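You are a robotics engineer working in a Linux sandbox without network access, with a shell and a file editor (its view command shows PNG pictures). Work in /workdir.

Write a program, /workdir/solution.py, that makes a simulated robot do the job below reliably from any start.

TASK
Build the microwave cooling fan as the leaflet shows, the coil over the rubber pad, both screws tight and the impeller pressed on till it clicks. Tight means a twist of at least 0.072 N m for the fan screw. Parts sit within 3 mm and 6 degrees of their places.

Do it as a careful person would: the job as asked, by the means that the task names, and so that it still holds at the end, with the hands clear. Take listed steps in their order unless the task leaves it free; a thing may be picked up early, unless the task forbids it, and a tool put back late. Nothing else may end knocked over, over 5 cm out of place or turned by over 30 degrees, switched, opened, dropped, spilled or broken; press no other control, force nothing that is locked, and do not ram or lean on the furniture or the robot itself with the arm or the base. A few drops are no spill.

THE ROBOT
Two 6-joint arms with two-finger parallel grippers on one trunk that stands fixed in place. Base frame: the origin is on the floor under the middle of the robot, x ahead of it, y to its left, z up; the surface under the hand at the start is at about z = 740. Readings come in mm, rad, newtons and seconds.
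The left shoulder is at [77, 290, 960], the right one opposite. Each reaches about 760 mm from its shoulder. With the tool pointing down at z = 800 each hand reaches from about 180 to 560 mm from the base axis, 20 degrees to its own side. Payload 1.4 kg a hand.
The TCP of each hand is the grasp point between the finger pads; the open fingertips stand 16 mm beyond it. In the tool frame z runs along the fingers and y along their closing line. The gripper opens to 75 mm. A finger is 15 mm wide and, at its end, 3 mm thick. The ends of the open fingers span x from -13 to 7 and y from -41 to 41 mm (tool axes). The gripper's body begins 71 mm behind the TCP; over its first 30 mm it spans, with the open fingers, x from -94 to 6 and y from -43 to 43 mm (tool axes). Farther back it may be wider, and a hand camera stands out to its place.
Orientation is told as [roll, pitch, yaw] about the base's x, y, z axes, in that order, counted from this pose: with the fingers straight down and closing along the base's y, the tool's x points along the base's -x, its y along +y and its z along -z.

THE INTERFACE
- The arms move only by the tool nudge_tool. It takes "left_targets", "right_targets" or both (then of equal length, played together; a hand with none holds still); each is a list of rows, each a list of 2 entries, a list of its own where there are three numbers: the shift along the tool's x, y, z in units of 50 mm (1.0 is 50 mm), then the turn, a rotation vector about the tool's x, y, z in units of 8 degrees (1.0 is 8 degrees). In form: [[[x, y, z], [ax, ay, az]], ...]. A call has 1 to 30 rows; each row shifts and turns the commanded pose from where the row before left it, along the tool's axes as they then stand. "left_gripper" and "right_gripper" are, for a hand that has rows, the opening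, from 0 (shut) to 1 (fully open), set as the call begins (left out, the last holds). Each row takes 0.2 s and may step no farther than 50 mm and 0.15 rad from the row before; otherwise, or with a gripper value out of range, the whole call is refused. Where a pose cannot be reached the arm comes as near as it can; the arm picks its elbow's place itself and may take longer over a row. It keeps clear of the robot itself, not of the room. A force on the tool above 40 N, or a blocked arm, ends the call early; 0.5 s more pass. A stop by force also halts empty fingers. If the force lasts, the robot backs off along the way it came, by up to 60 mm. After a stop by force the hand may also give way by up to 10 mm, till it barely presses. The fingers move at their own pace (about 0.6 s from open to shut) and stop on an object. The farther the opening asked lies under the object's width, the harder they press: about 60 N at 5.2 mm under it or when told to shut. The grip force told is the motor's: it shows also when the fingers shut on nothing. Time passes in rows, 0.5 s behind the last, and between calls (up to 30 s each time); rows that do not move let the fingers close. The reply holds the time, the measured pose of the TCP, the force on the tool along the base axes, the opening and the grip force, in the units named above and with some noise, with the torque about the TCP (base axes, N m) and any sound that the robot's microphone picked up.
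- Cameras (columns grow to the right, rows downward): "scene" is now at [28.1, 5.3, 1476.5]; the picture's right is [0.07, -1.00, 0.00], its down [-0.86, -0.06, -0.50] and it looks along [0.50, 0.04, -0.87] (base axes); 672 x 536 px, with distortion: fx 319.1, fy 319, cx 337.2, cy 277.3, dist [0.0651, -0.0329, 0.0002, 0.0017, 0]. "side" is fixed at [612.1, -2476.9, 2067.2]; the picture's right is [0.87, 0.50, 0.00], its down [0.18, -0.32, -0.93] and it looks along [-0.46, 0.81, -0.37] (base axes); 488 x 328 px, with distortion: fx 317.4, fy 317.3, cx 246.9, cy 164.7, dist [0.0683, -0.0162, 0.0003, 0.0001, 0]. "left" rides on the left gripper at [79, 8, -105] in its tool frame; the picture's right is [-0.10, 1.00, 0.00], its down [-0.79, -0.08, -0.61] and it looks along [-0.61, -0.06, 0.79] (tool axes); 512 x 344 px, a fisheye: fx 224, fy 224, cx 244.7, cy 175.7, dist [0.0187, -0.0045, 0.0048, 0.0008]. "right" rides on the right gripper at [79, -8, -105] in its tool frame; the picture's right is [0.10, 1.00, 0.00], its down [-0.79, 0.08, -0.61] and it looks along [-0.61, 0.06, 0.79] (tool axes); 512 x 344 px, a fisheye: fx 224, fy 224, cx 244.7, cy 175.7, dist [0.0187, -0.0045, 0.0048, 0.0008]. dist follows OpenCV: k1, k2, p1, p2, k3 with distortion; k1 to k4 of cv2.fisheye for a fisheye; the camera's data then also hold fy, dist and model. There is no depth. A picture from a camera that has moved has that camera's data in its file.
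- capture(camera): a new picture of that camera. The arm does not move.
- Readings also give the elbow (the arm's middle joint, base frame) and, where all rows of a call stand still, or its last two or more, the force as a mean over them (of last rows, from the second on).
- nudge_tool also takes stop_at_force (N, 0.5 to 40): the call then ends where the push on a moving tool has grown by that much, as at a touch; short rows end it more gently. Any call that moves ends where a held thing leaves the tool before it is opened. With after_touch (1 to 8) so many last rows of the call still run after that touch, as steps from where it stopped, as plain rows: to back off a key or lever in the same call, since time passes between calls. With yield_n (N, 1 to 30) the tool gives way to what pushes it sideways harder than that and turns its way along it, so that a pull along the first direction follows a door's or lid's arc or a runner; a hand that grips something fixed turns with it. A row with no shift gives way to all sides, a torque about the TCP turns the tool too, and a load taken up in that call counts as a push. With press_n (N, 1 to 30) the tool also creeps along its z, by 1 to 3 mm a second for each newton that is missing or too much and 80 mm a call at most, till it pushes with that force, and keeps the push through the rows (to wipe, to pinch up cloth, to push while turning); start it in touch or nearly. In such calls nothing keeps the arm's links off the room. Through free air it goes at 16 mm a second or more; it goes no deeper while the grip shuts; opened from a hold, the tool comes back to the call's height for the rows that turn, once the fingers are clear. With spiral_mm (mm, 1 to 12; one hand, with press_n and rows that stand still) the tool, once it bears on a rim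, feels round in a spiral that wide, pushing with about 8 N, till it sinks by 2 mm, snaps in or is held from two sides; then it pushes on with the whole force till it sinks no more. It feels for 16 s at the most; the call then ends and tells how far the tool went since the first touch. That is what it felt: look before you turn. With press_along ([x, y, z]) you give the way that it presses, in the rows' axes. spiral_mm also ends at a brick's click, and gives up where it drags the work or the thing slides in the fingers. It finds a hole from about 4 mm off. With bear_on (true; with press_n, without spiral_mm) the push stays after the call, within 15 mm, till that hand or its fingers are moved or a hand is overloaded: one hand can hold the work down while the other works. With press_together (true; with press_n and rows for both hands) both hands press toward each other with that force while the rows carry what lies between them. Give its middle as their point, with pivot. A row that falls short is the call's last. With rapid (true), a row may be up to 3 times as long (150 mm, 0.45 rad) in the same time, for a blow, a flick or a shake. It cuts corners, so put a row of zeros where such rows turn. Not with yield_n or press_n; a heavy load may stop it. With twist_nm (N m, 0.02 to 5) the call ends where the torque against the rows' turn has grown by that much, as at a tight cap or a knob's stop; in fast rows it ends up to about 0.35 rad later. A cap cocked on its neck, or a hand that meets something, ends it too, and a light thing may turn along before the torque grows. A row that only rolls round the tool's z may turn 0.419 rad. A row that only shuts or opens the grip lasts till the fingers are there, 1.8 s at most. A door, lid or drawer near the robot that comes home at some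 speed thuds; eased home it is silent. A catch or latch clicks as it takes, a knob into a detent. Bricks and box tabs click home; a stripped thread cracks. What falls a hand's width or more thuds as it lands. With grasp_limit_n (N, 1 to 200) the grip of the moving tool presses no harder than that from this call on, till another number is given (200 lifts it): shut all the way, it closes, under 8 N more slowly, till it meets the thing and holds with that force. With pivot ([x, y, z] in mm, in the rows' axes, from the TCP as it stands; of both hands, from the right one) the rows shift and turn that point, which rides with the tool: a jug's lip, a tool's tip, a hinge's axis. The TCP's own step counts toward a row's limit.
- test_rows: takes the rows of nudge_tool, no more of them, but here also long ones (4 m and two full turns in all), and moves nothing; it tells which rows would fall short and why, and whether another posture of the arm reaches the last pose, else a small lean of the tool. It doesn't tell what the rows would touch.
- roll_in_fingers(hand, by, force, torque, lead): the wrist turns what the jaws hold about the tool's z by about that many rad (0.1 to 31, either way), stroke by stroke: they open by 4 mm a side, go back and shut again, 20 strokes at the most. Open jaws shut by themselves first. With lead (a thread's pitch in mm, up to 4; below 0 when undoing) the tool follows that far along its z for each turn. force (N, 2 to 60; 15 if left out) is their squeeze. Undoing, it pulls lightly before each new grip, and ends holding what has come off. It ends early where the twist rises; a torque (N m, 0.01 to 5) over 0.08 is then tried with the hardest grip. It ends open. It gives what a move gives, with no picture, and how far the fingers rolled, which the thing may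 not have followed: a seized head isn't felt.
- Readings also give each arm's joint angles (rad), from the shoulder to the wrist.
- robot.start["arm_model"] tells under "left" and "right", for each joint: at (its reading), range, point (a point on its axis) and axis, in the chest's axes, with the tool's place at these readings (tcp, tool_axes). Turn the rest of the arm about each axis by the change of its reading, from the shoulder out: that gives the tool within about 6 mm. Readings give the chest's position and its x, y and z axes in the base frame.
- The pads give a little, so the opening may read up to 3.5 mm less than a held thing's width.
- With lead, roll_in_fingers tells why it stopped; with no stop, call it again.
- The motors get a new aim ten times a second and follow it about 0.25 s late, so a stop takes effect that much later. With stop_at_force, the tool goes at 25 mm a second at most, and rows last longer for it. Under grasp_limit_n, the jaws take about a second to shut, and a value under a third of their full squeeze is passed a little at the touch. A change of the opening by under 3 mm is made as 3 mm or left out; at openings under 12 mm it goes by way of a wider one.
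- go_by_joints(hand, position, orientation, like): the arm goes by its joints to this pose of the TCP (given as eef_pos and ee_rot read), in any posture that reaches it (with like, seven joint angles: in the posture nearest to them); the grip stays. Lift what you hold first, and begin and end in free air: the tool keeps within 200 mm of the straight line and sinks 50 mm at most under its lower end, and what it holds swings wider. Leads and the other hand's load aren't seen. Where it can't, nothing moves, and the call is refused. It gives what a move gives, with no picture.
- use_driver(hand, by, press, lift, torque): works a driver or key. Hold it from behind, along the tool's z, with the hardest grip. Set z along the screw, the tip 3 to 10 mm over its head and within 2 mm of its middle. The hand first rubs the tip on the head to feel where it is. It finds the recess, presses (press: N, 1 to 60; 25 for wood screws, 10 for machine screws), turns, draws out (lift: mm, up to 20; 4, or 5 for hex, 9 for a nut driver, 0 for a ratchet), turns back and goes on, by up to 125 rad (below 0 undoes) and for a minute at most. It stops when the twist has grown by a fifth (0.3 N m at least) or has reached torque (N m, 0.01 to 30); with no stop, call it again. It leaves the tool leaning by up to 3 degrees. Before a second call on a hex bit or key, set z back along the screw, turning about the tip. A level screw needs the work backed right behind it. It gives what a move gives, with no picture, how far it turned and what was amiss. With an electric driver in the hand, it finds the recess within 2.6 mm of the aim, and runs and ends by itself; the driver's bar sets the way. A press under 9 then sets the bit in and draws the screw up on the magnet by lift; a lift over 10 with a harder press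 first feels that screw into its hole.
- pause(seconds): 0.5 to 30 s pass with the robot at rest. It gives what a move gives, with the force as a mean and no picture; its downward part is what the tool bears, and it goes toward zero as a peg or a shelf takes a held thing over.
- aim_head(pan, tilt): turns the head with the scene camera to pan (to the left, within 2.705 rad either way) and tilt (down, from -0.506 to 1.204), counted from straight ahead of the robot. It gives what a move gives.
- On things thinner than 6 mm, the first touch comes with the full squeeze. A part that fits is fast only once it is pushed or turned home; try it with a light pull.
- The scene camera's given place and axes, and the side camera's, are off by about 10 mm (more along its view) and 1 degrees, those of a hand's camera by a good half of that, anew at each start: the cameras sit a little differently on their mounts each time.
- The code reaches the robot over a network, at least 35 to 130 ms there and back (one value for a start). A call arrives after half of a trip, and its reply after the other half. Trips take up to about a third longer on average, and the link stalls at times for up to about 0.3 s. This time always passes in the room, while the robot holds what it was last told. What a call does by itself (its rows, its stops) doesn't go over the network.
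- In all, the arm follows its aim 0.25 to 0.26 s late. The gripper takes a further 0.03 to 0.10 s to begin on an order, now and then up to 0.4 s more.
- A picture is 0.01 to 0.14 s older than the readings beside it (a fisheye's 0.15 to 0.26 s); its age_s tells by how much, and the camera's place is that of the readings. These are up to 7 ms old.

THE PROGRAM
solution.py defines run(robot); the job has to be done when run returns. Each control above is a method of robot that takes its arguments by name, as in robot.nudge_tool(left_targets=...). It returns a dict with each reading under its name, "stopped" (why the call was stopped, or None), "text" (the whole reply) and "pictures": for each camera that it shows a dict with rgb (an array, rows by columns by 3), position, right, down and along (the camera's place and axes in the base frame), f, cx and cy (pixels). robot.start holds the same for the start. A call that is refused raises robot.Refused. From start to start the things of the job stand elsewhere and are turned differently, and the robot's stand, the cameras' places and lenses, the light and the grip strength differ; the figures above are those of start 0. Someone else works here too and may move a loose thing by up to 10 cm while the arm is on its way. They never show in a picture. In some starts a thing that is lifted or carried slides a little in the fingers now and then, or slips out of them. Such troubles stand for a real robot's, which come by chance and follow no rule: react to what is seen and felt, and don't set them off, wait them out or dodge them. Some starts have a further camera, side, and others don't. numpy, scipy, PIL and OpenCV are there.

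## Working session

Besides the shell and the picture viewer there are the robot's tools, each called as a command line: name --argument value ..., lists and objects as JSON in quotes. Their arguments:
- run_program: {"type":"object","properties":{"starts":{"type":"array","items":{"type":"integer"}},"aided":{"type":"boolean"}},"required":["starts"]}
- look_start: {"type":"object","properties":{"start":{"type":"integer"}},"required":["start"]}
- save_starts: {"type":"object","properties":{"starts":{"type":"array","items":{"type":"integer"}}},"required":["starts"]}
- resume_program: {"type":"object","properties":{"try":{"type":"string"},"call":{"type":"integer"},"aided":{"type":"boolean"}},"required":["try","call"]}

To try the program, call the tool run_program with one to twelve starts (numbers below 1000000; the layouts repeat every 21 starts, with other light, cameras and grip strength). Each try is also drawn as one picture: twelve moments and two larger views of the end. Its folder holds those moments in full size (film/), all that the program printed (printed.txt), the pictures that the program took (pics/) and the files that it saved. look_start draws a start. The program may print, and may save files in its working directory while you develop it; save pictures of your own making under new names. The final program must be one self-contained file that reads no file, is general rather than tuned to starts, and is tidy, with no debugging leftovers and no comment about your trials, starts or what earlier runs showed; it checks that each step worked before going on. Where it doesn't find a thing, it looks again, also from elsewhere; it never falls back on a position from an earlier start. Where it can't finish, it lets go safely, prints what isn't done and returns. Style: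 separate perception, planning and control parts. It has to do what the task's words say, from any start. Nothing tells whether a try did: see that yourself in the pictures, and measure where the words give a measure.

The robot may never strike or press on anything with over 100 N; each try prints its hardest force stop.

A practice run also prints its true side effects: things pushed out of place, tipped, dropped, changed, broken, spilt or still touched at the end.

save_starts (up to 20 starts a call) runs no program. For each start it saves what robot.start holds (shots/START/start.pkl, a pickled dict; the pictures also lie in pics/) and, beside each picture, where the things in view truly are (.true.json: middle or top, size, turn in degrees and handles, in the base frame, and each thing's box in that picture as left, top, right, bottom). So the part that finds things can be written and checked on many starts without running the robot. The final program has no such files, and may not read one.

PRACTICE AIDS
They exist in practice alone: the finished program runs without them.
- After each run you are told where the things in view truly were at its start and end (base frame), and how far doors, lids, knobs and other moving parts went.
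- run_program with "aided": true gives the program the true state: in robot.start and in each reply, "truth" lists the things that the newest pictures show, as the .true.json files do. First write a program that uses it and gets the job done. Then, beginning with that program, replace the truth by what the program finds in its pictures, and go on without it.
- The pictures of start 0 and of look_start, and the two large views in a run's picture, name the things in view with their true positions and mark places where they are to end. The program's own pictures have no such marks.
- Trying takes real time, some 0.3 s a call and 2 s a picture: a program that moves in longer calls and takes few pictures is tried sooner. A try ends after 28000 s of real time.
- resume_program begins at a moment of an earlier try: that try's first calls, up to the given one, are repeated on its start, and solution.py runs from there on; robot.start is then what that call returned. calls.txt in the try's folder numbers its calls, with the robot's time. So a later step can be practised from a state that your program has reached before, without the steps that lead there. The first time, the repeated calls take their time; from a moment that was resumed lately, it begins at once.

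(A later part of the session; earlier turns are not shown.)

View /workdir/v/a.png

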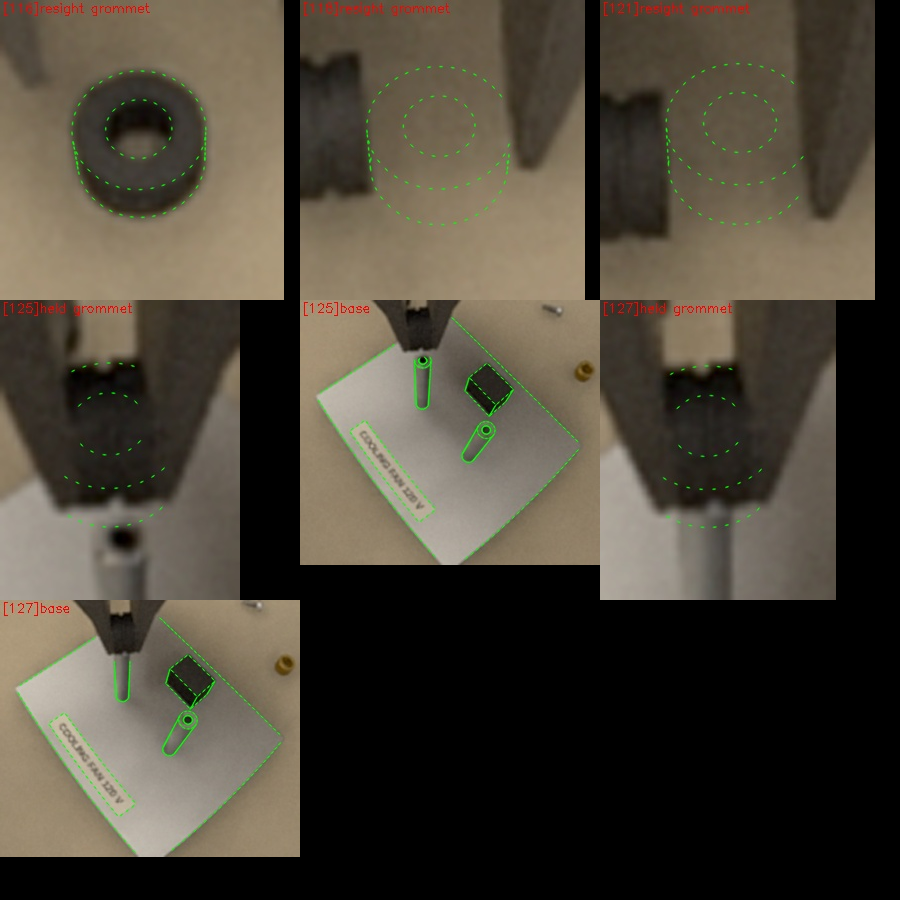

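```bash
cd /workdir; cat src/60_arm.py
```

```text
# ======================================================================
# Control: the arm
# ======================================================================

class Slack:
    """Learns how far each joint's command has to lead the joint: friction, sag and the load's weight."""

    STIFFNESS = np.array([80.0, 80.0, 80.0, 10.0, 10.0, 10.0])
    NOISE = np.array([2.5, 4.0, 5.0, 4.0, 2.0, 2.0]) * 1e-3

    def __init__(self, kinematics):
        self.kinematics = kinematics
        self.state = np.r_[0, -4, -2, 0, 0, 0, 10, 27, 18, 22, 20, 19, 0] * 1e-3
        self.covariance = np.diag(np.r_[1.5, 4, 4, 3, 2, 2, 1.5, 3, 3, 3, 2, 2, 0] ** 2 * 1e-6)
        self.rest = np.zeros(6)

    def _terms(self, q, sense):
        weight = 9.81e-3 * self.kinematics.jacobian(q)[2] / self.STIFFNESS
        friction = np.ones(6)
        friction[1] += 0.06 * (self.kinematics.gravity_torques(q)[1] - 8)
        return np.c_[np.eye(6), np.diag(sense * friction), weight]

    def lead(self, q, sense=0.0):
        return self._terms(q, sense) @ self.state + self.rest * (1 - np.abs(sense))

    def friction(self, q):
        return (self.lead(q, np.ones(6)) - self.lead(q, -np.ones(6))) / 2

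    def learn_creep(self, creep):
        """The big joints were to stand still, but have crept this far."""
        self.rest[:3] = np.clip(self.rest[:3] - creep[:3], -0.016, 0.016)

    def learn(self, q, sense, lead):
        terms = self._terms(q, sense)[sense != 0]
        if len(terms):
            self.covariance[:6, :6] += np.diag((0.15 * self.NOISE) ** 2)
            spread = terms @ self.covariance @ terms.T + np.diag(self.NOISE[sense != 0] ** 2)
            bound = 2.5 * np.sqrt(np.diag(spread))
            gain = self.covariance @ terms.T @ np.linalg.inv(spread)
            self.state = self.state + gain @ np.clip(lead[sense != 0] - terms @ self.state, -bound, bound)
            self.covariance = self.covariance - gain @ terms @ self.covariance

    def carry(self, mass):
        self.state[12] = mass
        self.covariance[12] = self.covariance[:, 12] = 0
        self.covariance[12, 12] = (0.3 * mass) ** 2


class Arm:
    """Moves one hand along paths of true poses."""

    ROW_MM, ROW_RAD, MOST_ROWS = 50.0, np.radians(8), 30
    LONGEST_MM, LONGEST_RAD = 48.0, 0.145
    SMALLEST_MOVE, MOST_STRAIN = 0.002, 0.14
    HARDEST_DIP, HARDEST_TOW = 16.0, 9.0
    TRIM_NOISE = np.array([0, 0, 0, 4.0, 1.8, 3.0]) * 1e-3
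    LASH = np.array([1.5, 0.01, 0.01, 0.5, 0.8, 0.7]) * 1e-3
    WIND_UP = np.array([0.15, 0.05, 0.06, 0.06, 0.08, 0.07])

    def __init__(self, robot, side):
        self.robot, self.side = robot, side
        self.kinematics = Kinematics(side, robot.start)
        self.slack = Slack(self.kinematics)
        self.trim_lead, self.trims = np.array([0, 0, 0, 2.5, -1.3, -5.0]) * 1e-3, np.zeros(6)
        self.in_step = False
        self.heard = ""
        self.load = None
        self.anchor = None
        self.mishaps = []
        self.aim = self._pose_in(robot.start)
        self.motors, self.sense = self.kinematics.solve(self.aim), np.zeros(6)
        self._read(robot.start)
        view = robot.start["pictures"][side]
        axes = Rotation.from_matrix(np.array([view["right"], view["down"], view["along"]]).T).as_matrix()
        self.calibration = Calibration(self.kinematics, inverse(self.aim) @ pose(axes, view["position"]))

    @property
    def tool(self):
        return self.calibration.tool(self.joints)

    @property
    def lowest(self):
        """The height of the fingertips."""
        return Hand.lowest(self.tool, self.opening)

    @property
    def has_heard_click(self):
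        return "snap" in self.heard or "click" in self.heard

    def _pose_in(self, reply):
        axes = Rotation.from_euler("xyz", reply[self.side + "_ee_rot"]).as_matrix()
        return pose(axes, reply[self.side + "_eef_pos"]) @ TOOL_DOWN

    def _read(self, reply):
        self.reply = reply
        self.opening = reply[self.side + "_gripper_width"]
        self.squeeze = reply[self.side + "_gripper_force"] #DBG
        self.moment = reply[self.side + "_moment"][2]
        angles = self.kinematics.own_angles(np.array(reply[self.side + "_joint angles"])[Kinematics.REAL_JOINTS])
        motors = self.kinematics.refine(angles, self._pose_in(reply))
        self.sense = np.clip(self.sense + (motors - self.motors) / self.LASH, -1, 1)
        self.motors = motors
        strain = np.clip(self.kinematics.solve(self.aim) - motors, -0.08, 0.08)
        self.joints = motors - self.LASH * self.sense - self.WIND_UP * strain
        if self.anchor is not None:
            self.slack.rest[:3] = np.clip(self.anchor - self.joints[:3], -0.03, 0.03)

    @contextlib.contextmanager
    def anchored(self):
        """Keeps the command of the big joints where they are now, however they creep while the wrist works."""
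        rest, self.anchor = self.slack.rest.copy(), self.joints[:3].copy()
        try:
            yield
        finally:
            self.slack.rest, self.anchor = rest, None

    def photograph(self):
        return Picture(self.robot.capture(camera=self.side)["pictures"][self.side], self)

    def rows(self, aims, stretch):
        rows = []
        for aim in aims:
            twist = to_twist(inverse(self.aim) @ aim)
            count = int(max(norm(twist[:3]) / self.LONGEST_MM, norm(twist[3:]) / self.LONGEST_RAD) / stretch) + 1
            for stop in [blend(self.aim, aim, (i + 1) / count) for i in range(count)]:
                twist = to_twist(inverse(self.aim) @ stop)
                rows.append([(twist[:3] / self.ROW_MM).tolist(), (twist[3:] / self.ROW_RAD).tolist()])
                self.aim = stop
        return rows

    def command(self, joint_rows, opening=None, **options):
        """Sends joint commands, one for each row."""
        rows = self.rows(self.kinematics.forward(self.kinematics.within_limits(np.array(joint_rows))),
                         3 if options.get("rapid") else 1)
        if opening is not None:
            options[self.side + "_gripper"] = float(np.clip(opening / Hand.FULL_OPENING, 0, 1))
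        for first in range(0, len(rows), self.MOST_ROWS):
            reply = self.robot.nudge_tool(**{self.side + "_targets": rows[first:first + self.MOST_ROWS]}, **options)
            self.heard += reply["text"]
            stopped = str(reply["stopped"] or "")
            if stopped:
                self.aim = self._pose_in(reply)
            self.in_step &= not stopped and "out of reach" not in reply["text"]
            self._read(reply)
            if "left the tool" in stopped or self.load and self.opening < self.load.least_opening:
                raise Slipped(f"the {self.side} hand has lost its hold")
            if stopped:
                raise Stopped(f"the {self.side} arm was stopped: {stopped}")

    def resynchronise(self):
        """Gives an absolute command, so that the commanded pose is known. The hand must be in free air."""
        if not self.in_step:
            aim = self.kinematics.forward(self.joints)
            angles = Rotation.from_matrix((aim @ TOOL_DOWN)[:3, :3]).as_euler("xyz")
            try:
                reply = self.robot.go_by_joints(hand=self.side, position=aim[:3, 3].tolist(), orientation=angles.tolist())
            except self.robot.Refused:
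                return
            self.aim, self.in_step = aim, True
            self._read(reply)

    def _timed(self, path, speed):
        """Joint positions along a path, one for each row, slower toward both its ends."""
        tools = self.kinematics.forward(path)
        turns = norm(rotation_vector(tools[:-1, :3, :3].swapaxes(1, 2) @ tools[1:, :3, :3]))
        along = np.r_[0, np.cumsum(np.maximum(norm(np.diff(tools[:, :3, 3], axis=0)), 330 * turns))]
        marks = np.linspace(0, along[-1], 200)
        speeds = np.minimum(speed, np.minimum(45 + 3.5 * marks, 18 + 4 * marks[::-1]))
        times = np.r_[0, np.cumsum(np.diff(marks) / speeds[1:])]
        stops = np.interp(np.linspace(0, times[-1], 2 + int(times[-1] / 0.2))[1:], times, marks)
        return np.stack([np.interp(stops, along, angles) for angles in path.T], -1)

    def follow(self, path, speed=225.0, press=0.0, free=True, wait=0, **options):
        """Follows a path of joint angles, leading each joint by its friction.

        The hand first waits for some rows, and at the end the shoulder pushes on downward by press (mm).
        """
        reached, sense, travelled = self.joints, np.zeros(6), np.zeros(6)
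        commands = []
        for q in self._timed(np.vstack([reached, path]), speed):
            way = np.where(np.abs(q - reached) > self.SMALLEST_MOVE, np.sign(q - reached), sense)
            step = np.where(way * (q - reached) > 0, q - reached, 0)
            reached, travelled, sense = reached + step, np.where(way == sense, travelled, 0) + step, way
            commands.append(reached + self.slack.lead(q, sense))
        first = np.sign(np.round((commands[0] - self.joints - self.slack.lead(self.joints)) / 0.01))
        start = [self.joints + self.slack.lead(self.joints, share * first) for share in [0.0] * wait + [0.7]]
        end = [commands[-1], commands[-1], reached + self.slack.lead(reached)]
        if press:
            end = [commands[-1], commands[-1] + self._lowering(press / 2)] + [self._pressing(reached, press)] * 2
        self.command(start + commands + end, **options)
        if free and not press and self.kinematics.bend(reached) > 0.45:
            self.slack.learn(reached, sense * (np.abs(travelled) > 0.012), commands[-1] - self.joints)

    def line_to(self, goal, start=None):
        start = self.tool if start is None else start
        path = straight(self.calibration, start, goal)
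        if path is None:
            ends, margins = self.calibration.joints(np.array([start, goal]))
            if margins[1] < 0.005:
                raise Failed(f"the {self.side} arm does not reach there")
            return joint_line(*ends)
        return path

    def glide(self, *goals, speed=120.0, **options):
        """Goes in straight lines through these poses."""
        self.follow(np.vstack([self.line_to(goal, start) for start, goal in zip((None, *goals), goals)]), speed, **options)

    def land(self, *goals, speed=80.0, tolerance=3.5):
        """Glides, and comes anew from a little higher while it ends too far off."""
        target = apply(goals[-1], Hand.PAD)
        for attempt in range(3):
            self.glide(*goals, speed=speed)
            error = apply(self.tool, Hand.PAD) - target
            say('     land', now(), error, 'bend %.2f'%self.kinematics.bend(self.joints)) #DBG
            if norm(error) < tolerance + 1.5 * attempt:
                return
            self.rise(10 - min(error[2], 5))
            goals = [moved(goals[-1], -0.6 * np.clip(error, -5, 5))]

    def sweep(self, path, opening=None, press=0.0, hasty=False):
        """Sets the fingers, then turns the wrist quickly along a path. The shoulder may press down meanwhile."""
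        stops = np.vstack([self.joints, path[(len(path) - 1) % 3::3]])
        senses = np.clip(np.diff(stops, axis=0) * (0, 0, 0, 1, 1, 1) / self.SMALLEST_MOVE, -1, 1) + SHOULDER * bool(press)
        rows = [q + self.slack.lead(q, sense) + self._lowering(press) for q, sense in zip(stops[1:], senses)]
        start = np.r_[path[0, :3], self.joints[3:]]
        waiting = [start + self.slack.lead(start)] * (0 if opening is None else 1 if hasty else 3)
        self.command(waiting + rows + rows[-1:] * (not hasty), opening, rapid=True)

    def grip(self, opening, **options):
        """Shuts or opens the fingers, the arm's command staying as it is."""
        self.command([self.kinematics.solve(self.aim)], opening, **options)

    def take(self, load):
        self.load = load
        self.slack.carry(load.part.mass)

    def release(self, opening):
        self.load = None
        self.ease()
        self.slack.carry(0.0)
        self.grip(min(opening, Hand.FULL_OPENING), grasp_limit_n=Hand.FULL_SQUEEZE)

    def rise(self, height, speed=120.0):
        """Goes straight up, or by the shoulder where that is out of reach."""
        path = straight(self.calibration, self.tool, raised(self.calibration, self.tool, height))
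        self.follow(joint_line(self.joints, self.joints - self._lowering(height)) if path is None else path, speed, free=False)

    def _lowering(self, depth):
        """The turn of the shoulder that lowers the hand by this much."""
        return SHOULDER * depth / -self.kinematics.jacobian(self.joints)[2, 1]

    def _yielding(self, q, force):
        """How far the joints give under a force that the fingertips exert."""
        return self.kinematics.jacobian(q, apply(self.kinematics.forward(q), Hand.PAD))[:3].T @ force * 1e-3 / Slack.STIFFNESS

    def _pressing(self, q, depth):
        """The command that presses down by the shoulder while friction keeps the other joints still."""
        braced = self._yielding(q, -UP)
        lowering = np.minimum(self._lowering(depth), self.HARDEST_DIP * braced[1] * SHOULDER)
        bound = 0.6 * self.slack.friction(q)
        return q + self.slack.lead(q, SHOULDER) + lowering + np.clip(braced * lowering[1] / braced[1], -bound, bound) * (1 - SHOULDER)

    def _lowered_to(self, point, height):
        """The joint angles at which the shoulder alone has brought a point of the hand to this height."""
        q = self.joints
        for _ in range(3):
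            place = apply(self.calibration.tool(q), point)
            q = q + SHOULDER * (height - place[2]) / self.calibration.jacobian(q, place)[2, 1]
        return q

    def hover_for(self, goal, gap):
        """The pose from which the shoulder alone lowers the hand to the goal."""
        q, _ = self.calibration.joints(goal)
        return self.calibration.tool(q + SHOULDER * gap / self.kinematics.jacobian(q)[2, 1])

    def trim(self, goal, point, tolerance, span=0.0, tries=3, level=False):
        """Corrects with the wrist where a point of the hand will come down, or where it is if it stays level.

        The span (mm) weighs the hand's turn. Returns how far (mm) it still misses.
        """
        target = apply(goal, point)
        weights = np.array([1, 1, 0, 9, 9, span])
        for attempt in range(tries + 1):
            q = self.joints if level else self._lowered_to(point, target[2])
            tool = self.calibration.tool(q)
            error = weights * np.r_[target - apply(tool, point), rotation_vector(goal[:3, :3] @ tool[:3, :3].T)]
            miss = norm(error[[0, 1, 5]])
            if miss < tolerance * (1 + 0.25 * attempt) or attempt == tries:
                return miss
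            effects = self.calibration.jacobian(q, target)
            effects = weights[:, None] * (effects - (not level) * np.outer(effects[:, 1], effects[2] / effects[2, 1]))
            steps = [np.linalg.solve(e.T @ e + np.diag([1, 1, 1, 1, 1, 60.0]), e.T @ error)
                     for e in (effects * np.r_[0, 0, 0, used] for used in itertools.product((0, 1), repeat=3))]
            self._step_wrist(min(steps[1:], key=lambda step: norm(error - effects @ step) ** 2 + 60 * step[5] ** 2
                                 + (norm(effects.T) ** 2) @ (self.TRIM_NOISE * (step != 0)) ** 2))

    def _step_wrist(self, step):
        """Lands wrist joints finely: each backs off, and then comes to its goal from the same side as ever."""
        q, motors, used = self.joints, self.motors, 1.0 * (step != 0)
        back = q + step - 0.018 * used + self.slack.lead(q, -used)
        stroke = q + step + self.slack.lead(q, used) + self.trim_lead * used
        self.command([back] * (2 if np.abs(step).max() < 0.03 else 3) + [stroke] * 3 + [q + step + self.slack.lead(q)])
        say('     wrist', now(), self.side, (step*1e3).round()[3:], 'short', ((q+step-self.joints)*used*1e3).round(1)[3:], 'lead', ((self.trim_lead+self.slack.lead(q,used))*1e3).round()[3:], 'creep', ((self.motors-motors)*1e3).round(1)[:3], 'rest', (self.slack.rest*1e3).round()[:3]) #DBG
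        if self.anchor is None:
            self.slack.learn_creep(self.motors - motors)
            self.trims += used
            lesson = used * np.clip(q + step - self.joints, -0.012, 0.012) / np.clip(self.trims + 0.5, 1, 4)
            self.trim_lead = np.clip(self.trim_lead + lesson, -0.008, 0.014)

    def dip(self, point, height, press, opening=None):
        """Lowers a point of the hand to this height by the shoulder alone, and presses on by some mm."""
        q, end = self.joints, self._pressing(self._lowered_to(point, height), press)
        start = q + self.slack.lead(q, SHOULDER)
        self.command([start + share * (end - start) for share in (0.15, 0.45, 0.75, 1, 1)], opening)
        if self.anchor is not None:
            self.anchor[1], self.slack.rest[1] = self.joints[1], 0.0

    def rub(self, strength=3.0):
        """Keeps pressing while it pushes sideways all round, ever harder, till the part finds its guide."""
        pressing = self.kinematics.solve(self.aim)
        angles, forces = np.arange(14) * 1.87, np.linspace(1.2, strength, 14)
        self.command([pressing + self._yielding(self.joints, force * np.array([np.cos(a), np.sin(a), 0])) * (1, 0, 1, 1, 1, 6)
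                      for a, force in zip(angles, forces)] + [pressing])

    def push(self, force, rows=5):
        """Presses down with this force (N), aslant only as far as the wrist would be overstrained otherwise."""
        q, start = self.joints, self.kinematics.solve(self.aim)
        yielding, sideways = self._yielding(q, -force * UP), np.array([self._yielding(q, way) for way in np.eye(3)[:2]]).T
        excess = (yielding - np.clip(yielding, -self.MOST_STRAIN, self.MOST_STRAIN))[3:5]
        yielding -= sideways @ np.linalg.lstsq(sideways[3:5], excess, rcond=0.2)[0]
        end = q + self.slack.lead(q, np.clip(yielding / self.slack.friction(q), -1, 1) * (SHOULDER + 0.5 * (1 - SHOULDER))) + yielding
        self.command(np.linspace(start, end, rows + 1)[1:])

    def tow(self, pull):
        """Draws what is gripped over the table, taking part of its weight, with as much force as makes it slide."""
        start, force = self.tool, 2.0
        for _ in range(25):
            before = self.tool
            left = (pull + (start - before)[:3, 3]) * (1, 1, 0)
            if left @ unit(pull) < 7:
                return
            here, ahead = self.calibration.joints(np.array([moved(start, pull - left + lead * unit(left)) for lead in (0, 8)]))[0]
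            end = (ahead + self.slack.lead(ahead, np.clip((ahead - here) / 0.004, -1, 1))
                   + self._yielding(ahead, force * (unit(left) + UP)))
            self.command(np.linspace(self.kinematics.solve(self.aim), end, 4)[1:])
            say('    tow', now(), 'force %.1f'%force, (self.tool-start)[:3,3], (rotation_vector(self.tool[:3,:3]@start[:3,:3].T)*1e3).round(), 'strain', ((end-self.joints)*1e3).round(), self.reply[self.side+'_ft_force'], [(t['centre'],t['yaw'],t['tilt']) for t in self.robot.truth or [] if t['name']=='fan base']) #DBG
            force = np.clip(force + 0.12 * (7 - norm((self.tool - before)[:3, 3])), 0, self.HARDEST_TOW)

    def ease(self, rows=2):
        """Takes the strain off the arm where it is."""
        self.command(np.linspace(self.kinematics.solve(self.aim), self.joints + self.slack.lead(self.joints), rows + 1)[1:])
```

```bash
cd /workdir; cat src/45_bench.py; cat dev/n3.py; python dev/n3.py 031_start366 left 114 123 | cut -c1-250
```

```text
# ======================================================================
# Perception: what stands where
# ======================================================================

class Bench:
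    """What is known of the bench: the base with what is built on it, the loose parts and all else."""

    SEARCH_ORDER = (STATOR, IMPELLER, BLUE_BRIDGE, ROTOR, FLAT_BRIDGE, COLLAR, SPACER, GROMMET, SCREW)
    LANDMARKS = (BLUE_BRIDGE, FLAT_BRIDGE, COLLAR, SPACER, GROMMET)
    LEAST_SCORE, GOOD_FIT = 0.1, 0.58

    def __init__(self):
        self.base = None
        self.built = {}
        self.loose = []
        self.vacated = []
        self.clutter = np.zeros(BENCH.size, np.float32)
        self.bare = np.zeros(BENCH.size, bool)

    @property
    def assembly(self):
        return [self.base] + [Thing(thing.part, self.base.frame @ thing.frame) for thing in self.built.values()]

    @property
    def things(self):
        return self.assembly + self.loose

    @property
    def top(self):
        """How high the assembly stands over the table."""
        return max(apply(thing.frame, thing.part.shape.points)[:, 2].max() for thing in self.assembly) - TABLE_Z

    def relief(self, without=None, lenient=False):
        """What the hands must clear. Lenient: whatever unknown lies close round the thing left out is taken as low."""
        clutter = self.clutter.copy()
        if lenient:
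            clutter[(norm(BENCH.centres() - without.middle[:2]) < without.radius + 25) & (clutter < TABLE_Z + 33)] = 0
        return Relief([thing for thing in self.things if thing is not without], clutter, without)

    def foreseen(self, part):
        """The bench as it will be when the last part of this kind is due."""
        due = max(index for index, slot in enumerate(LEAFLET) if slot.part is part)
        later = copy.copy(self)
        later.built = {slot: Thing(slot.part, slot.frame) for slot in LEAFLET[:due]}
        later.loose = [thing for thing in self.loose if any(slot.part is thing.part for slot in LEAFLET[due:])]
        return later

    def entry(self, slot):
        """Where a part's origin meets its guide as that truly stands, in the base's frame."""
        point = apply(slot.frame, (slot.entry - slot.seat) * UP)
        for its_slot, thing in self.built.items():
            if thing.part is slot.guide:
                return apply(thing.frame @ inverse(its_slot.frame), point)
        return point

    def missing(self, part):
        """How many parts of this kind are neither built in nor known on the bench."""
        return sum(slot.part is part for slot in LEAFLET) - sum(thing.part is part for thing in self.things)

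    def times_vacated(self, thing):
        """How often a part of this kind has been taken from this place, or sought there in vain."""
        return sum(gone.part is thing.part and norm(gone.middle - thing.middle) < 15 for gone in self.vacated)

    def sight(self, picture, thing, held=None):
        """A thing in a picture, with the hand and whatever else may hide it."""
        camera = picture.camera
        screens = [(Hand.shape(round(picture.opening)), picture.tool)]
        way = thing.middle - camera[:3, 3]
        for other in self.things + [held] * (held is not None):
            offset = other.middle - camera[:3, 3]
            aside = norm(offset - way * np.clip(offset @ way / (way @ way), 0, 1))
            if aside < thing.radius + other.radius and (other.part is not thing.part or norm(offset - way) > 8):
                screens.append((other.part.shape, other.frame))
        return Sight(picture, thing.part.shape, camera, screens)

    def best_sights(self, pictures, thing, count):
        """The sights that show most of a thing, and from nearest."""
        distances = [norm(picture.camera[:3, 3] - thing.middle) for picture in pictures]
        sights = [(self.sight(picture, thing), d) for picture, d in zip(pictures, distances) if d < 560]
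        shown = np.array([len(sight.edges(thing.frame)[0]) for sight, _ in sights])
        merits = shown / np.array([d for _, d in sights]) ** 2
        return [sights[i][0] for i in np.argsort(-merits)[:count] if shown[i] > max(0.5 * shown.max(), 12)]

    def scout_base(self, sight):
        """Fits the base to one picture, however far off the arm's calibration may be."""
        near = Chart.around(self.base.middle, 145)
        frame = search(BASE, BASE.rest, [sight.picture], [sight.picture.clear], near, 1, np.arange(0, np.pi, 0.1))[0][1]
        way = unit(frame[:3, 3] - sight.camera[:3, 3])
        steps = np.vstack([lattice(2.5, 8, 8, 0) + depth * way for depth in (-20, 0, 20)])
        return max((locate([sight], frame @ turn(2, flip), steps, spread(10, 0.06), turn(2, [-0.05, 0, 0.05]),
                           (6, 5, 4, 3, 2, 2, 1.5, 1.5)) for flip in (0, np.pi)), key=lambda fit: fit.quality)

    def base_sightings(self, fits):
        """Those fits of the base, each with its sight, that are good and agree with its heading."""
        return [Sighting(sight.picture, self.base, inverse(sight.camera) @ fit.frame, 1.5 * fit.covariance) for sight, fit in fits
                if fit.quality > self.GOOD_FIT and abs(wrap(heading(fit.frame) - heading(self.base.frame))) < 0.5]

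    def find_base(self, pictures):
        """Finds the base wherever it stands. Returns its sightings, by which the arms may be calibrated."""
        rough = search(BASE, BASE.rest, pictures, [p.clear for p in pictures], BENCH, 1, np.arange(0, np.pi, 0.3))[0][1]
        former, self.base = self.base, Thing(BASE, rough)
        fits = [(sight, self.scout_base(sight)) for sight in self.best_sights(pictures, self.base, 14)]
        best = max((fit for _, fit in fits if fit.quality > self.GOOD_FIT), key=lambda fit: fit.quality * np.sqrt(fit.count), default=None)
        if best is None:
            self.base = former
            raise Failed("the fan's base is not to be seen")
        self.base.frame = planar(*best.frame[:2, 3], heading(best.frame))
        return self.base_sightings(fits)

    def refine(self, pictures, reach):
        """Calibrates the arms by the base and by the small flat parts, each sought this far from its place."""
        fits = []
        for sight in self.best_sights(pictures, self.base, 24):
            fit = locate([sight], self.base.frame, lattice(2, reach, reach, 0), spread(8, 0.04), reaches=(5, 4, 3, 2, 1.5, 1.5))
            fits.append((sight, fit if fit.quality > self.GOOD_FIT or self.loose else self.scout_base(sight)))
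        sightings = self.base_sightings(fits)
        for thing in [thing for thing in self.loose if thing.part in self.LANDMARKS]:
            for sight in self.best_sights(pictures, thing, 7):
                fit = locate([sight], thing.frame, lattice(1.5, 5, 5, 0), spread((4, 4, 0.1), (1e-3, 1e-3, 0.05)))
                way = inverse(fit.frame) @ sight.camera[:, 3]
                covariance = spread(0.003 * norm(way), 1.0)
                covariance[:3, :3] += 0.01 * np.outer(way[:3], way[:3])
                if fit.quality > 0.5:
                    sightings.append(Sighting(sight.picture, thing, inverse(sight.camera) @ fit.frame, covariance))
        if sightings:
            calibrate(sightings)

    def find(self, part, pictures, chart=BENCH, ignored=()):
        """Adds those of the missing parts of a kind that the pictures show. One that has left its place may have fallen over."""
        masks = [picture.beside([*self.things, *ignored]) for picture in pictures]
        rated = []
        for rest in (part.rest, *part.fallen * any(thing.part is part for thing in self.vacated)):
            for score, frame in search(part, rest, pictures, masks, chart, self.missing(part) + 5):
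                thing = Thing(part, frame)
                sights = self.best_sights(pictures, thing, 4) if score > self.LEAST_SCORE else []
                if sights:
                    quality = self.settle(thing, sights)
                    rated.append((0.5 * score + quality - 0.02 * self.times_vacated(thing), thing))
                    DBG.append((part.name,score,quality,thing)) #DBG
        for merit, thing in sorted(rated, key=lambda pair: -pair[0]):
            if merit > 0.58 and self.missing(part) and all(norm(thing.middle - other.middle) > 9 for other in self.things):
                self.loose.append(thing)

    @staticmethod
    def settle(thing, sights):
        """Fits a thing that lies on the table to its sights. Returns how well they show it, each by itself."""
        if thing.part is SCREW:
            shines = sorted(locate_screw([sight], thing, 5)[1] for sight in sights)
            thing.frame = locate_screw(sights, thing, 6)[0]
            return 0.38 + 0.02 * min(shines[-2:][0] + 5, 0) - 0.006 * np.clip(gleam_around(sights, thing) + 27, -9, 30)
        tilt, swing = 0.12 if thing.part is STATOR else 1e-3, 4 / thing.radius * thing.has_heading
        turns = thing.swung(np.unique(np.array([-0.7, 0, 0.7]) * swing))
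        doubt = spread((3, 3, 0.5 + 30 * tilt), (tilt, tilt, swing + 1e-3), thing.upright)
        steps = lattice(2, 8, 8, 4) + 2 * UP if thing.part is STATOR else lattice(1.5, 5, 5, 0)
        thing.frame = locate(sights, thing.frame, steps, doubt, turns, (4, 3, 3, 2, 2, 1.5)).frame
        return np.mean([fit_pose([sight], thing.frame, spread(1.5, 1e-3), (3, 2, 1.5)).quality for sight in sights])

    def survey(self, pictures):
        """Finds the missing parts, and maps what else stands about."""
        for part in self.SEARCH_ORDER:
            if self.missing(part):
                self.find(part, pictures)
        self.clutter, self.bare = map_clutter(pictures, self.things)

    def remove(self, thing):
        """Notes that a loose thing is no longer where it was."""
        self.loose.remove(thing)
        self.vacated.append(Thing(thing.part, thing.frame))
        self.bare |= norm(BENCH.centres() - thing.middle[:2]) < thing.radius + 6

    def resight(self, thing, picture, reach):
        """A loose thing's pose by a close picture, sought this far from where it was; or None if it is not there."""
        sight, large = self.sight(picture, thing), thing.radius > 20
        if thing.part is SCREW:
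            frame, shine = locate_screw([sight], thing, reach, HEADINGS if reach > 5 else np.arange(-2, 3) * 0.15, close=True)
            seen('resight screw', sight, Fit(frame,0,shine/60,0), thing.frame) #DBG
            return frame if shine > max(48 - 100 * scan(sight, frame, np.zeros((1, 3)))[0], 0) else None
        tilt = 0.05 if thing.part is STATOR else 0.012 if large else 1e-3
        swing = 0.1 * thing.has_heading
        doubt = spread((4, 4, 3 if large else 0.5), (tilt, tilt, swing + 1e-3), thing.upright)
        turns = thing.swung(np.unique(swing * lattice(0.5, reach / 8 + 0.5)))
        fit = locate([sight], thing.frame, lattice(1 + (reach > 12), reach, reach, 0), doubt, turns)
        seen('resight '+thing.part.name, sight, fit, thing.frame, 'colour %.2f'%colour_shown(sight, Thing(thing.part, fit.frame))) #DBG
        likeness = 0.2 if thing.part is FLAT_BRIDGE else colour_shown(sight, Thing(thing.part, fit.frame))
        if fit.quality < max(0.36 if large else 0.28, 0.57 - 0.6 * likeness):
            return None
        point = thing.part.grips[0].point
        sunk = (apply(thing.frame, point) - apply(fit.frame, point))[2]
        return along_ray(fit.frame, picture.camera[:3, 3], sunk * (thing.part is not STATOR), point)

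    def follow(self, thing, picture, reaches=(4,)):
        """Betters a loose thing's pose, seeking it ever farther. Returns whether it is there."""
        for reach in reaches:
            frame = self.resight(thing, picture, reach)
            if frame is not None:
                thing.frame = frame
                return True
        return False

    def sight_base(self, picture, held=None, last=None, turns=(np.eye(4),)):
        """The base's pose as this picture shows it, with the arm's error at that posture; or None.

        Where the base is all but hidden, its last sighting holds.
        """
        sight = self.sight(picture, self.base, held)
        if last is not None and len(sight.edges(last)[0]) < 45:
            return last
        fit = locate([sight], self.base.frame, lattice(1.5, 6, 6, 0), spread(4, 0.02), turns, (5, 4, 3, 2, 2, 1.5, 1.5))
        seen('base', sight, fit, self.base.frame) #DBG
        if fit.quality < 0.37 or fit.count < 35:
            return None
        self.base.frame = planar(*fit.frame[:2, 3], heading(fit.frame))
        return fit.frame

    def sight_built(self, picture, base, thing, held=None):
        """Follows a built part within its play. Returns whether its colour and its edges show."""
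        frame = base @ thing.frame
        sight = self.sight(picture, Thing(thing.part, frame), held)
        play = spread((0.3, 0.3, 0.1), (1e-3, 1e-3, 1e-3 + 0.02 * thing.part.keyed))
        fit = fit_pose([sight], frame, play, (3, 2, 2, 1.5, 1.5))
        colour = colour_shown(sight, Thing(thing.part, fit.frame))
        seen('built '+thing.part.name, sight, fit, frame, 'colour %.2f'%colour) #DBG
        if fit.quality > 0.5:
            thing.frame = inverse(base) @ fit.frame
        return bool(colour > (0.22 if thing.part is SCREW else 0.03) and colour + fit.quality > 0.5)

    def shows_built(self, picture, slot):
        """Whether a picture shows a part in its slot; None if it does not show the base."""
        base = self.sight_base(picture)
        return None if base is None else self.sight_built(picture, base, self.built[slot])


def colour_shown(sight, thing):
    """How much of a thing's visible skin has one of its colours."""
    picture, shape = sight.picture, thing.part.shape
    points = shape.skin[::1 + len(shape.skin) // 1500]
    points = points[~shape.hides(apply(inverse(thing.frame), sight.camera[:3, 3]), points, -1.1)]
    pixels = picture.project(apply(inverse(sight.camera) @ thing.frame, points))
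    columns, rows = np.rint(pixels[picture.inside(pixels)]).astype(int).T
    shares = np.maximum.reduce([picture.share(patch.colour) for patch in thing.part.patches])[rows, columns]
    clear = picture.clear[rows, columns]
    return (shares * clear / 255).sum() / (clear.sum() + 5)


@dataclass(eq=False)
class Load:
    """A part in a hand, with its pose in the tool's frame and the pose from which it was taken up."""

    part: Part
    grip: Grip
    in_hand: np.ndarray
    origin: np.ndarray

    @property
    def least_opening(self):
        """An opening under which the pads cannot be holding the part."""
        return max(1.8, 0.7 * self.grip.width - 4)

    def at(self, tool):
        return Thing(self.part, tool @ self.in_hand)

    @property
    def points(self):
        skin = self.part.shape.skin
        return apply(self.in_hand, skin[::1 + len(skin) // 400])

    def resight(self, picture):
        """Follows the part where it has slid or swung between the pads. Its distance is not taken from the picture."""
        camera, down = picture.arm.calibration.mount, unit(-picture.tool[2, :3] * (1, 0, 1))
        sight = Sight(picture, self.part.shape, camera, [(Hand.shape(round(picture.opening, 1)), np.eye(4))])
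        pivot = pose(self.in_hand[:3, :3].T @ np.c_[np.cross((0, 1, 0), down), (0, 1, 0), down], self.grip.point)
        swing = 0.008 if self.part.shape.ball[1] < 11 else 0.04
        doubt = spread((0.4, 0.2, 1.2), (0.008, swing, 0.008), pivot)
        ray = np.r_[unit(apply(inverse(self.in_hand), camera[:3, 3]) - self.grip.point), 0, 0, 0]
        loose = doubt + 4 * np.outer(ray, ray)
        swings = pivot @ turn(1, np.arange(-2, 3) * 1.7 * swing) @ inverse(pivot)
        fit = fit_pose([sight], self.in_hand, loose, (3, 2, 2, 1.5, 1.5))
        overhang = (-(self.points - apply(self.in_hand, self.grip.point)) @ down).max()
        slid = locate([sight], self.in_hand, np.arange(-2, overhang + 6)[:, None] * down, loose, swings)
        best = slid if slid.quality > max(fit.quality + 0.15, 0.5) else fit
        twist, weights = to_twist(inverse(self.in_hand) @ best.frame), np.linalg.solve(doubt, ray)
        before = self.in_hand #DBG
        self.in_hand = self.in_hand @ from_twist(twist - ray * (weights @ twist) / (weights @ ray))
        seen('held '+self.part.name, sight, replace(best,frame=self.in_hand), before, 'slid' if best is slid else '', self.in_hand[:3,3]) #DBG

    def settle_screw(self, picture):
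        """Finds how a screw has skewed as the pads took its head. The bare table must lie behind it."""
        tool, head = picture.tool, shift(*self.grip.point)
        across = unit(np.cross((0, 1, 0), self.in_hand[:3, 2]))
        axes = head @ pose(self.in_hand[:3, :3].T @ np.c_[across, np.cross(self.in_hand[:3, 2], across), self.in_hand[:3, 2]])
        leans, slides = lattice(0.04, 0.33, 0), lattice(0.4, 1.3, 0.5, 2.1)
        frames = [tool @ self.in_hand @ axes @ from_twist(np.r_[0, 0, 0, lean, 0]) @ inverse(axes) for lean in leans]
        penalties = (norm(leans / 0.15) ** 2)[:, None] + norm(slides / (0.8, 0.4, 1.2)) ** 2
        sight = Sight(picture, SCREW.shape, picture.camera)
        frame = locate_steel([sight], frames, slides @ (tool @ self.in_hand @ axes)[:3, :3].T, 0.3 * penalties)[0]
        seen('settled screw', sight, Fit(frame,0,0,0), tool @ self.in_hand, 'lean', rotation_vector((inverse(tool@self.in_hand@axes)@frame@axes)[:3,:3])) #DBG
        self.in_hand = inverse(tool) @ frame
exec(open('/workdir/dev/load.py').read())
start,log=runlog(sys.argv[1]); h=sys.argv[2]; K=Kinematics(h,start)
for i,(n,k,r) in enumerate(log,1):
    if int(sys.argv[3])<=i<=int(sys.argv[4]) and n!='capture':
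        q=K.own_angles(np.array(r[h+'_joint angles'])[K.REAL_JOINTS]); rows=np.array(k.get(h+'_targets',[[[0]*3]*2]))
        print(i,n[:5],len(rows),'sum',(rows.sum(0)[0]*50).round(1),'pos',r[h+'_eef_pos'],'F',r[h+'_ft_force'],'q',q.round(3).tolist(),r['stopped'],[l[:150] for l in r['text'].split('\n') if 'allow' in l or 'clear' in l])
114 nudge 1 sum [0 0 0] pos [272.0, 475.0, 949.2] F [0.1, -0.8, -0.3] q [0.658, 0.134, 1.796, 1.164, 1.585, 0.258] None ["right joints allow a turn about the tool's z of: [2.269, -1.92]"]
115 nudge 22 sum [-96.8 -51.3 165.4] pos [338.0, 378.7, 786.3] F [0.5, 0.5, -0.3] q [0.138, 0.318, 2.307, 0.476, 1.597, 1.587] None ["left joints allow a turn about the tool's z of: [0.349, -3.84]"]
117 nudge 7 sum [ 1.   5.6 27.4] pos [343.3, 380.6, 759.8] F [0.1, 0.3, -0.3] q [0.14, 0.412, 2.323, 0.353, 1.592, 1.588] None ["left joints allow a turn about the tool's z of: [0.349, -3.84]"]
119 nudge 7 sum [-0.6  1.9 -1.1] pos [345.4, 380.7, 760.2] F [1.2, 0.1, -1.8] q [0.14, 0.412, 2.323, 0.353, 1.592, 1.641] None ["left joints allow a turn about the tool's z of: [0.349, -3.84]"]
120 nudge 5 sum [ -3.1 -24.7  23. ] pos [341.7, 380.0, 753.9] F [-2.4, -1.0, 11.5] q [0.138, 0.435, 2.323, 0.349, 1.592, 1.639] None ["left joints allow a turn about the tool's z of: [0.349, -3.84]"]
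122 nudge 1 sum [0. 0. 0.] pos [343.3, 380.3, 754.0] F [-3.0, -1.6, 10.8] q [0.138, 0.438, 2.316, 0.353, 1.59, 1.641] None ["left joints allow a turn about the tool's z of: [0.349, -3.84]"]
123 nudge 7 sum [  2.4  22.9 -45.9] pos [345.3, 379.8, 782.3] F [-1.0, 0.2, -0.8] q [0.134, 0.344, 2.295, 0.459, 1.589, 1.641] None ["left joints allow a turn about the tool's z of: [0.349, -3.84]"]
```

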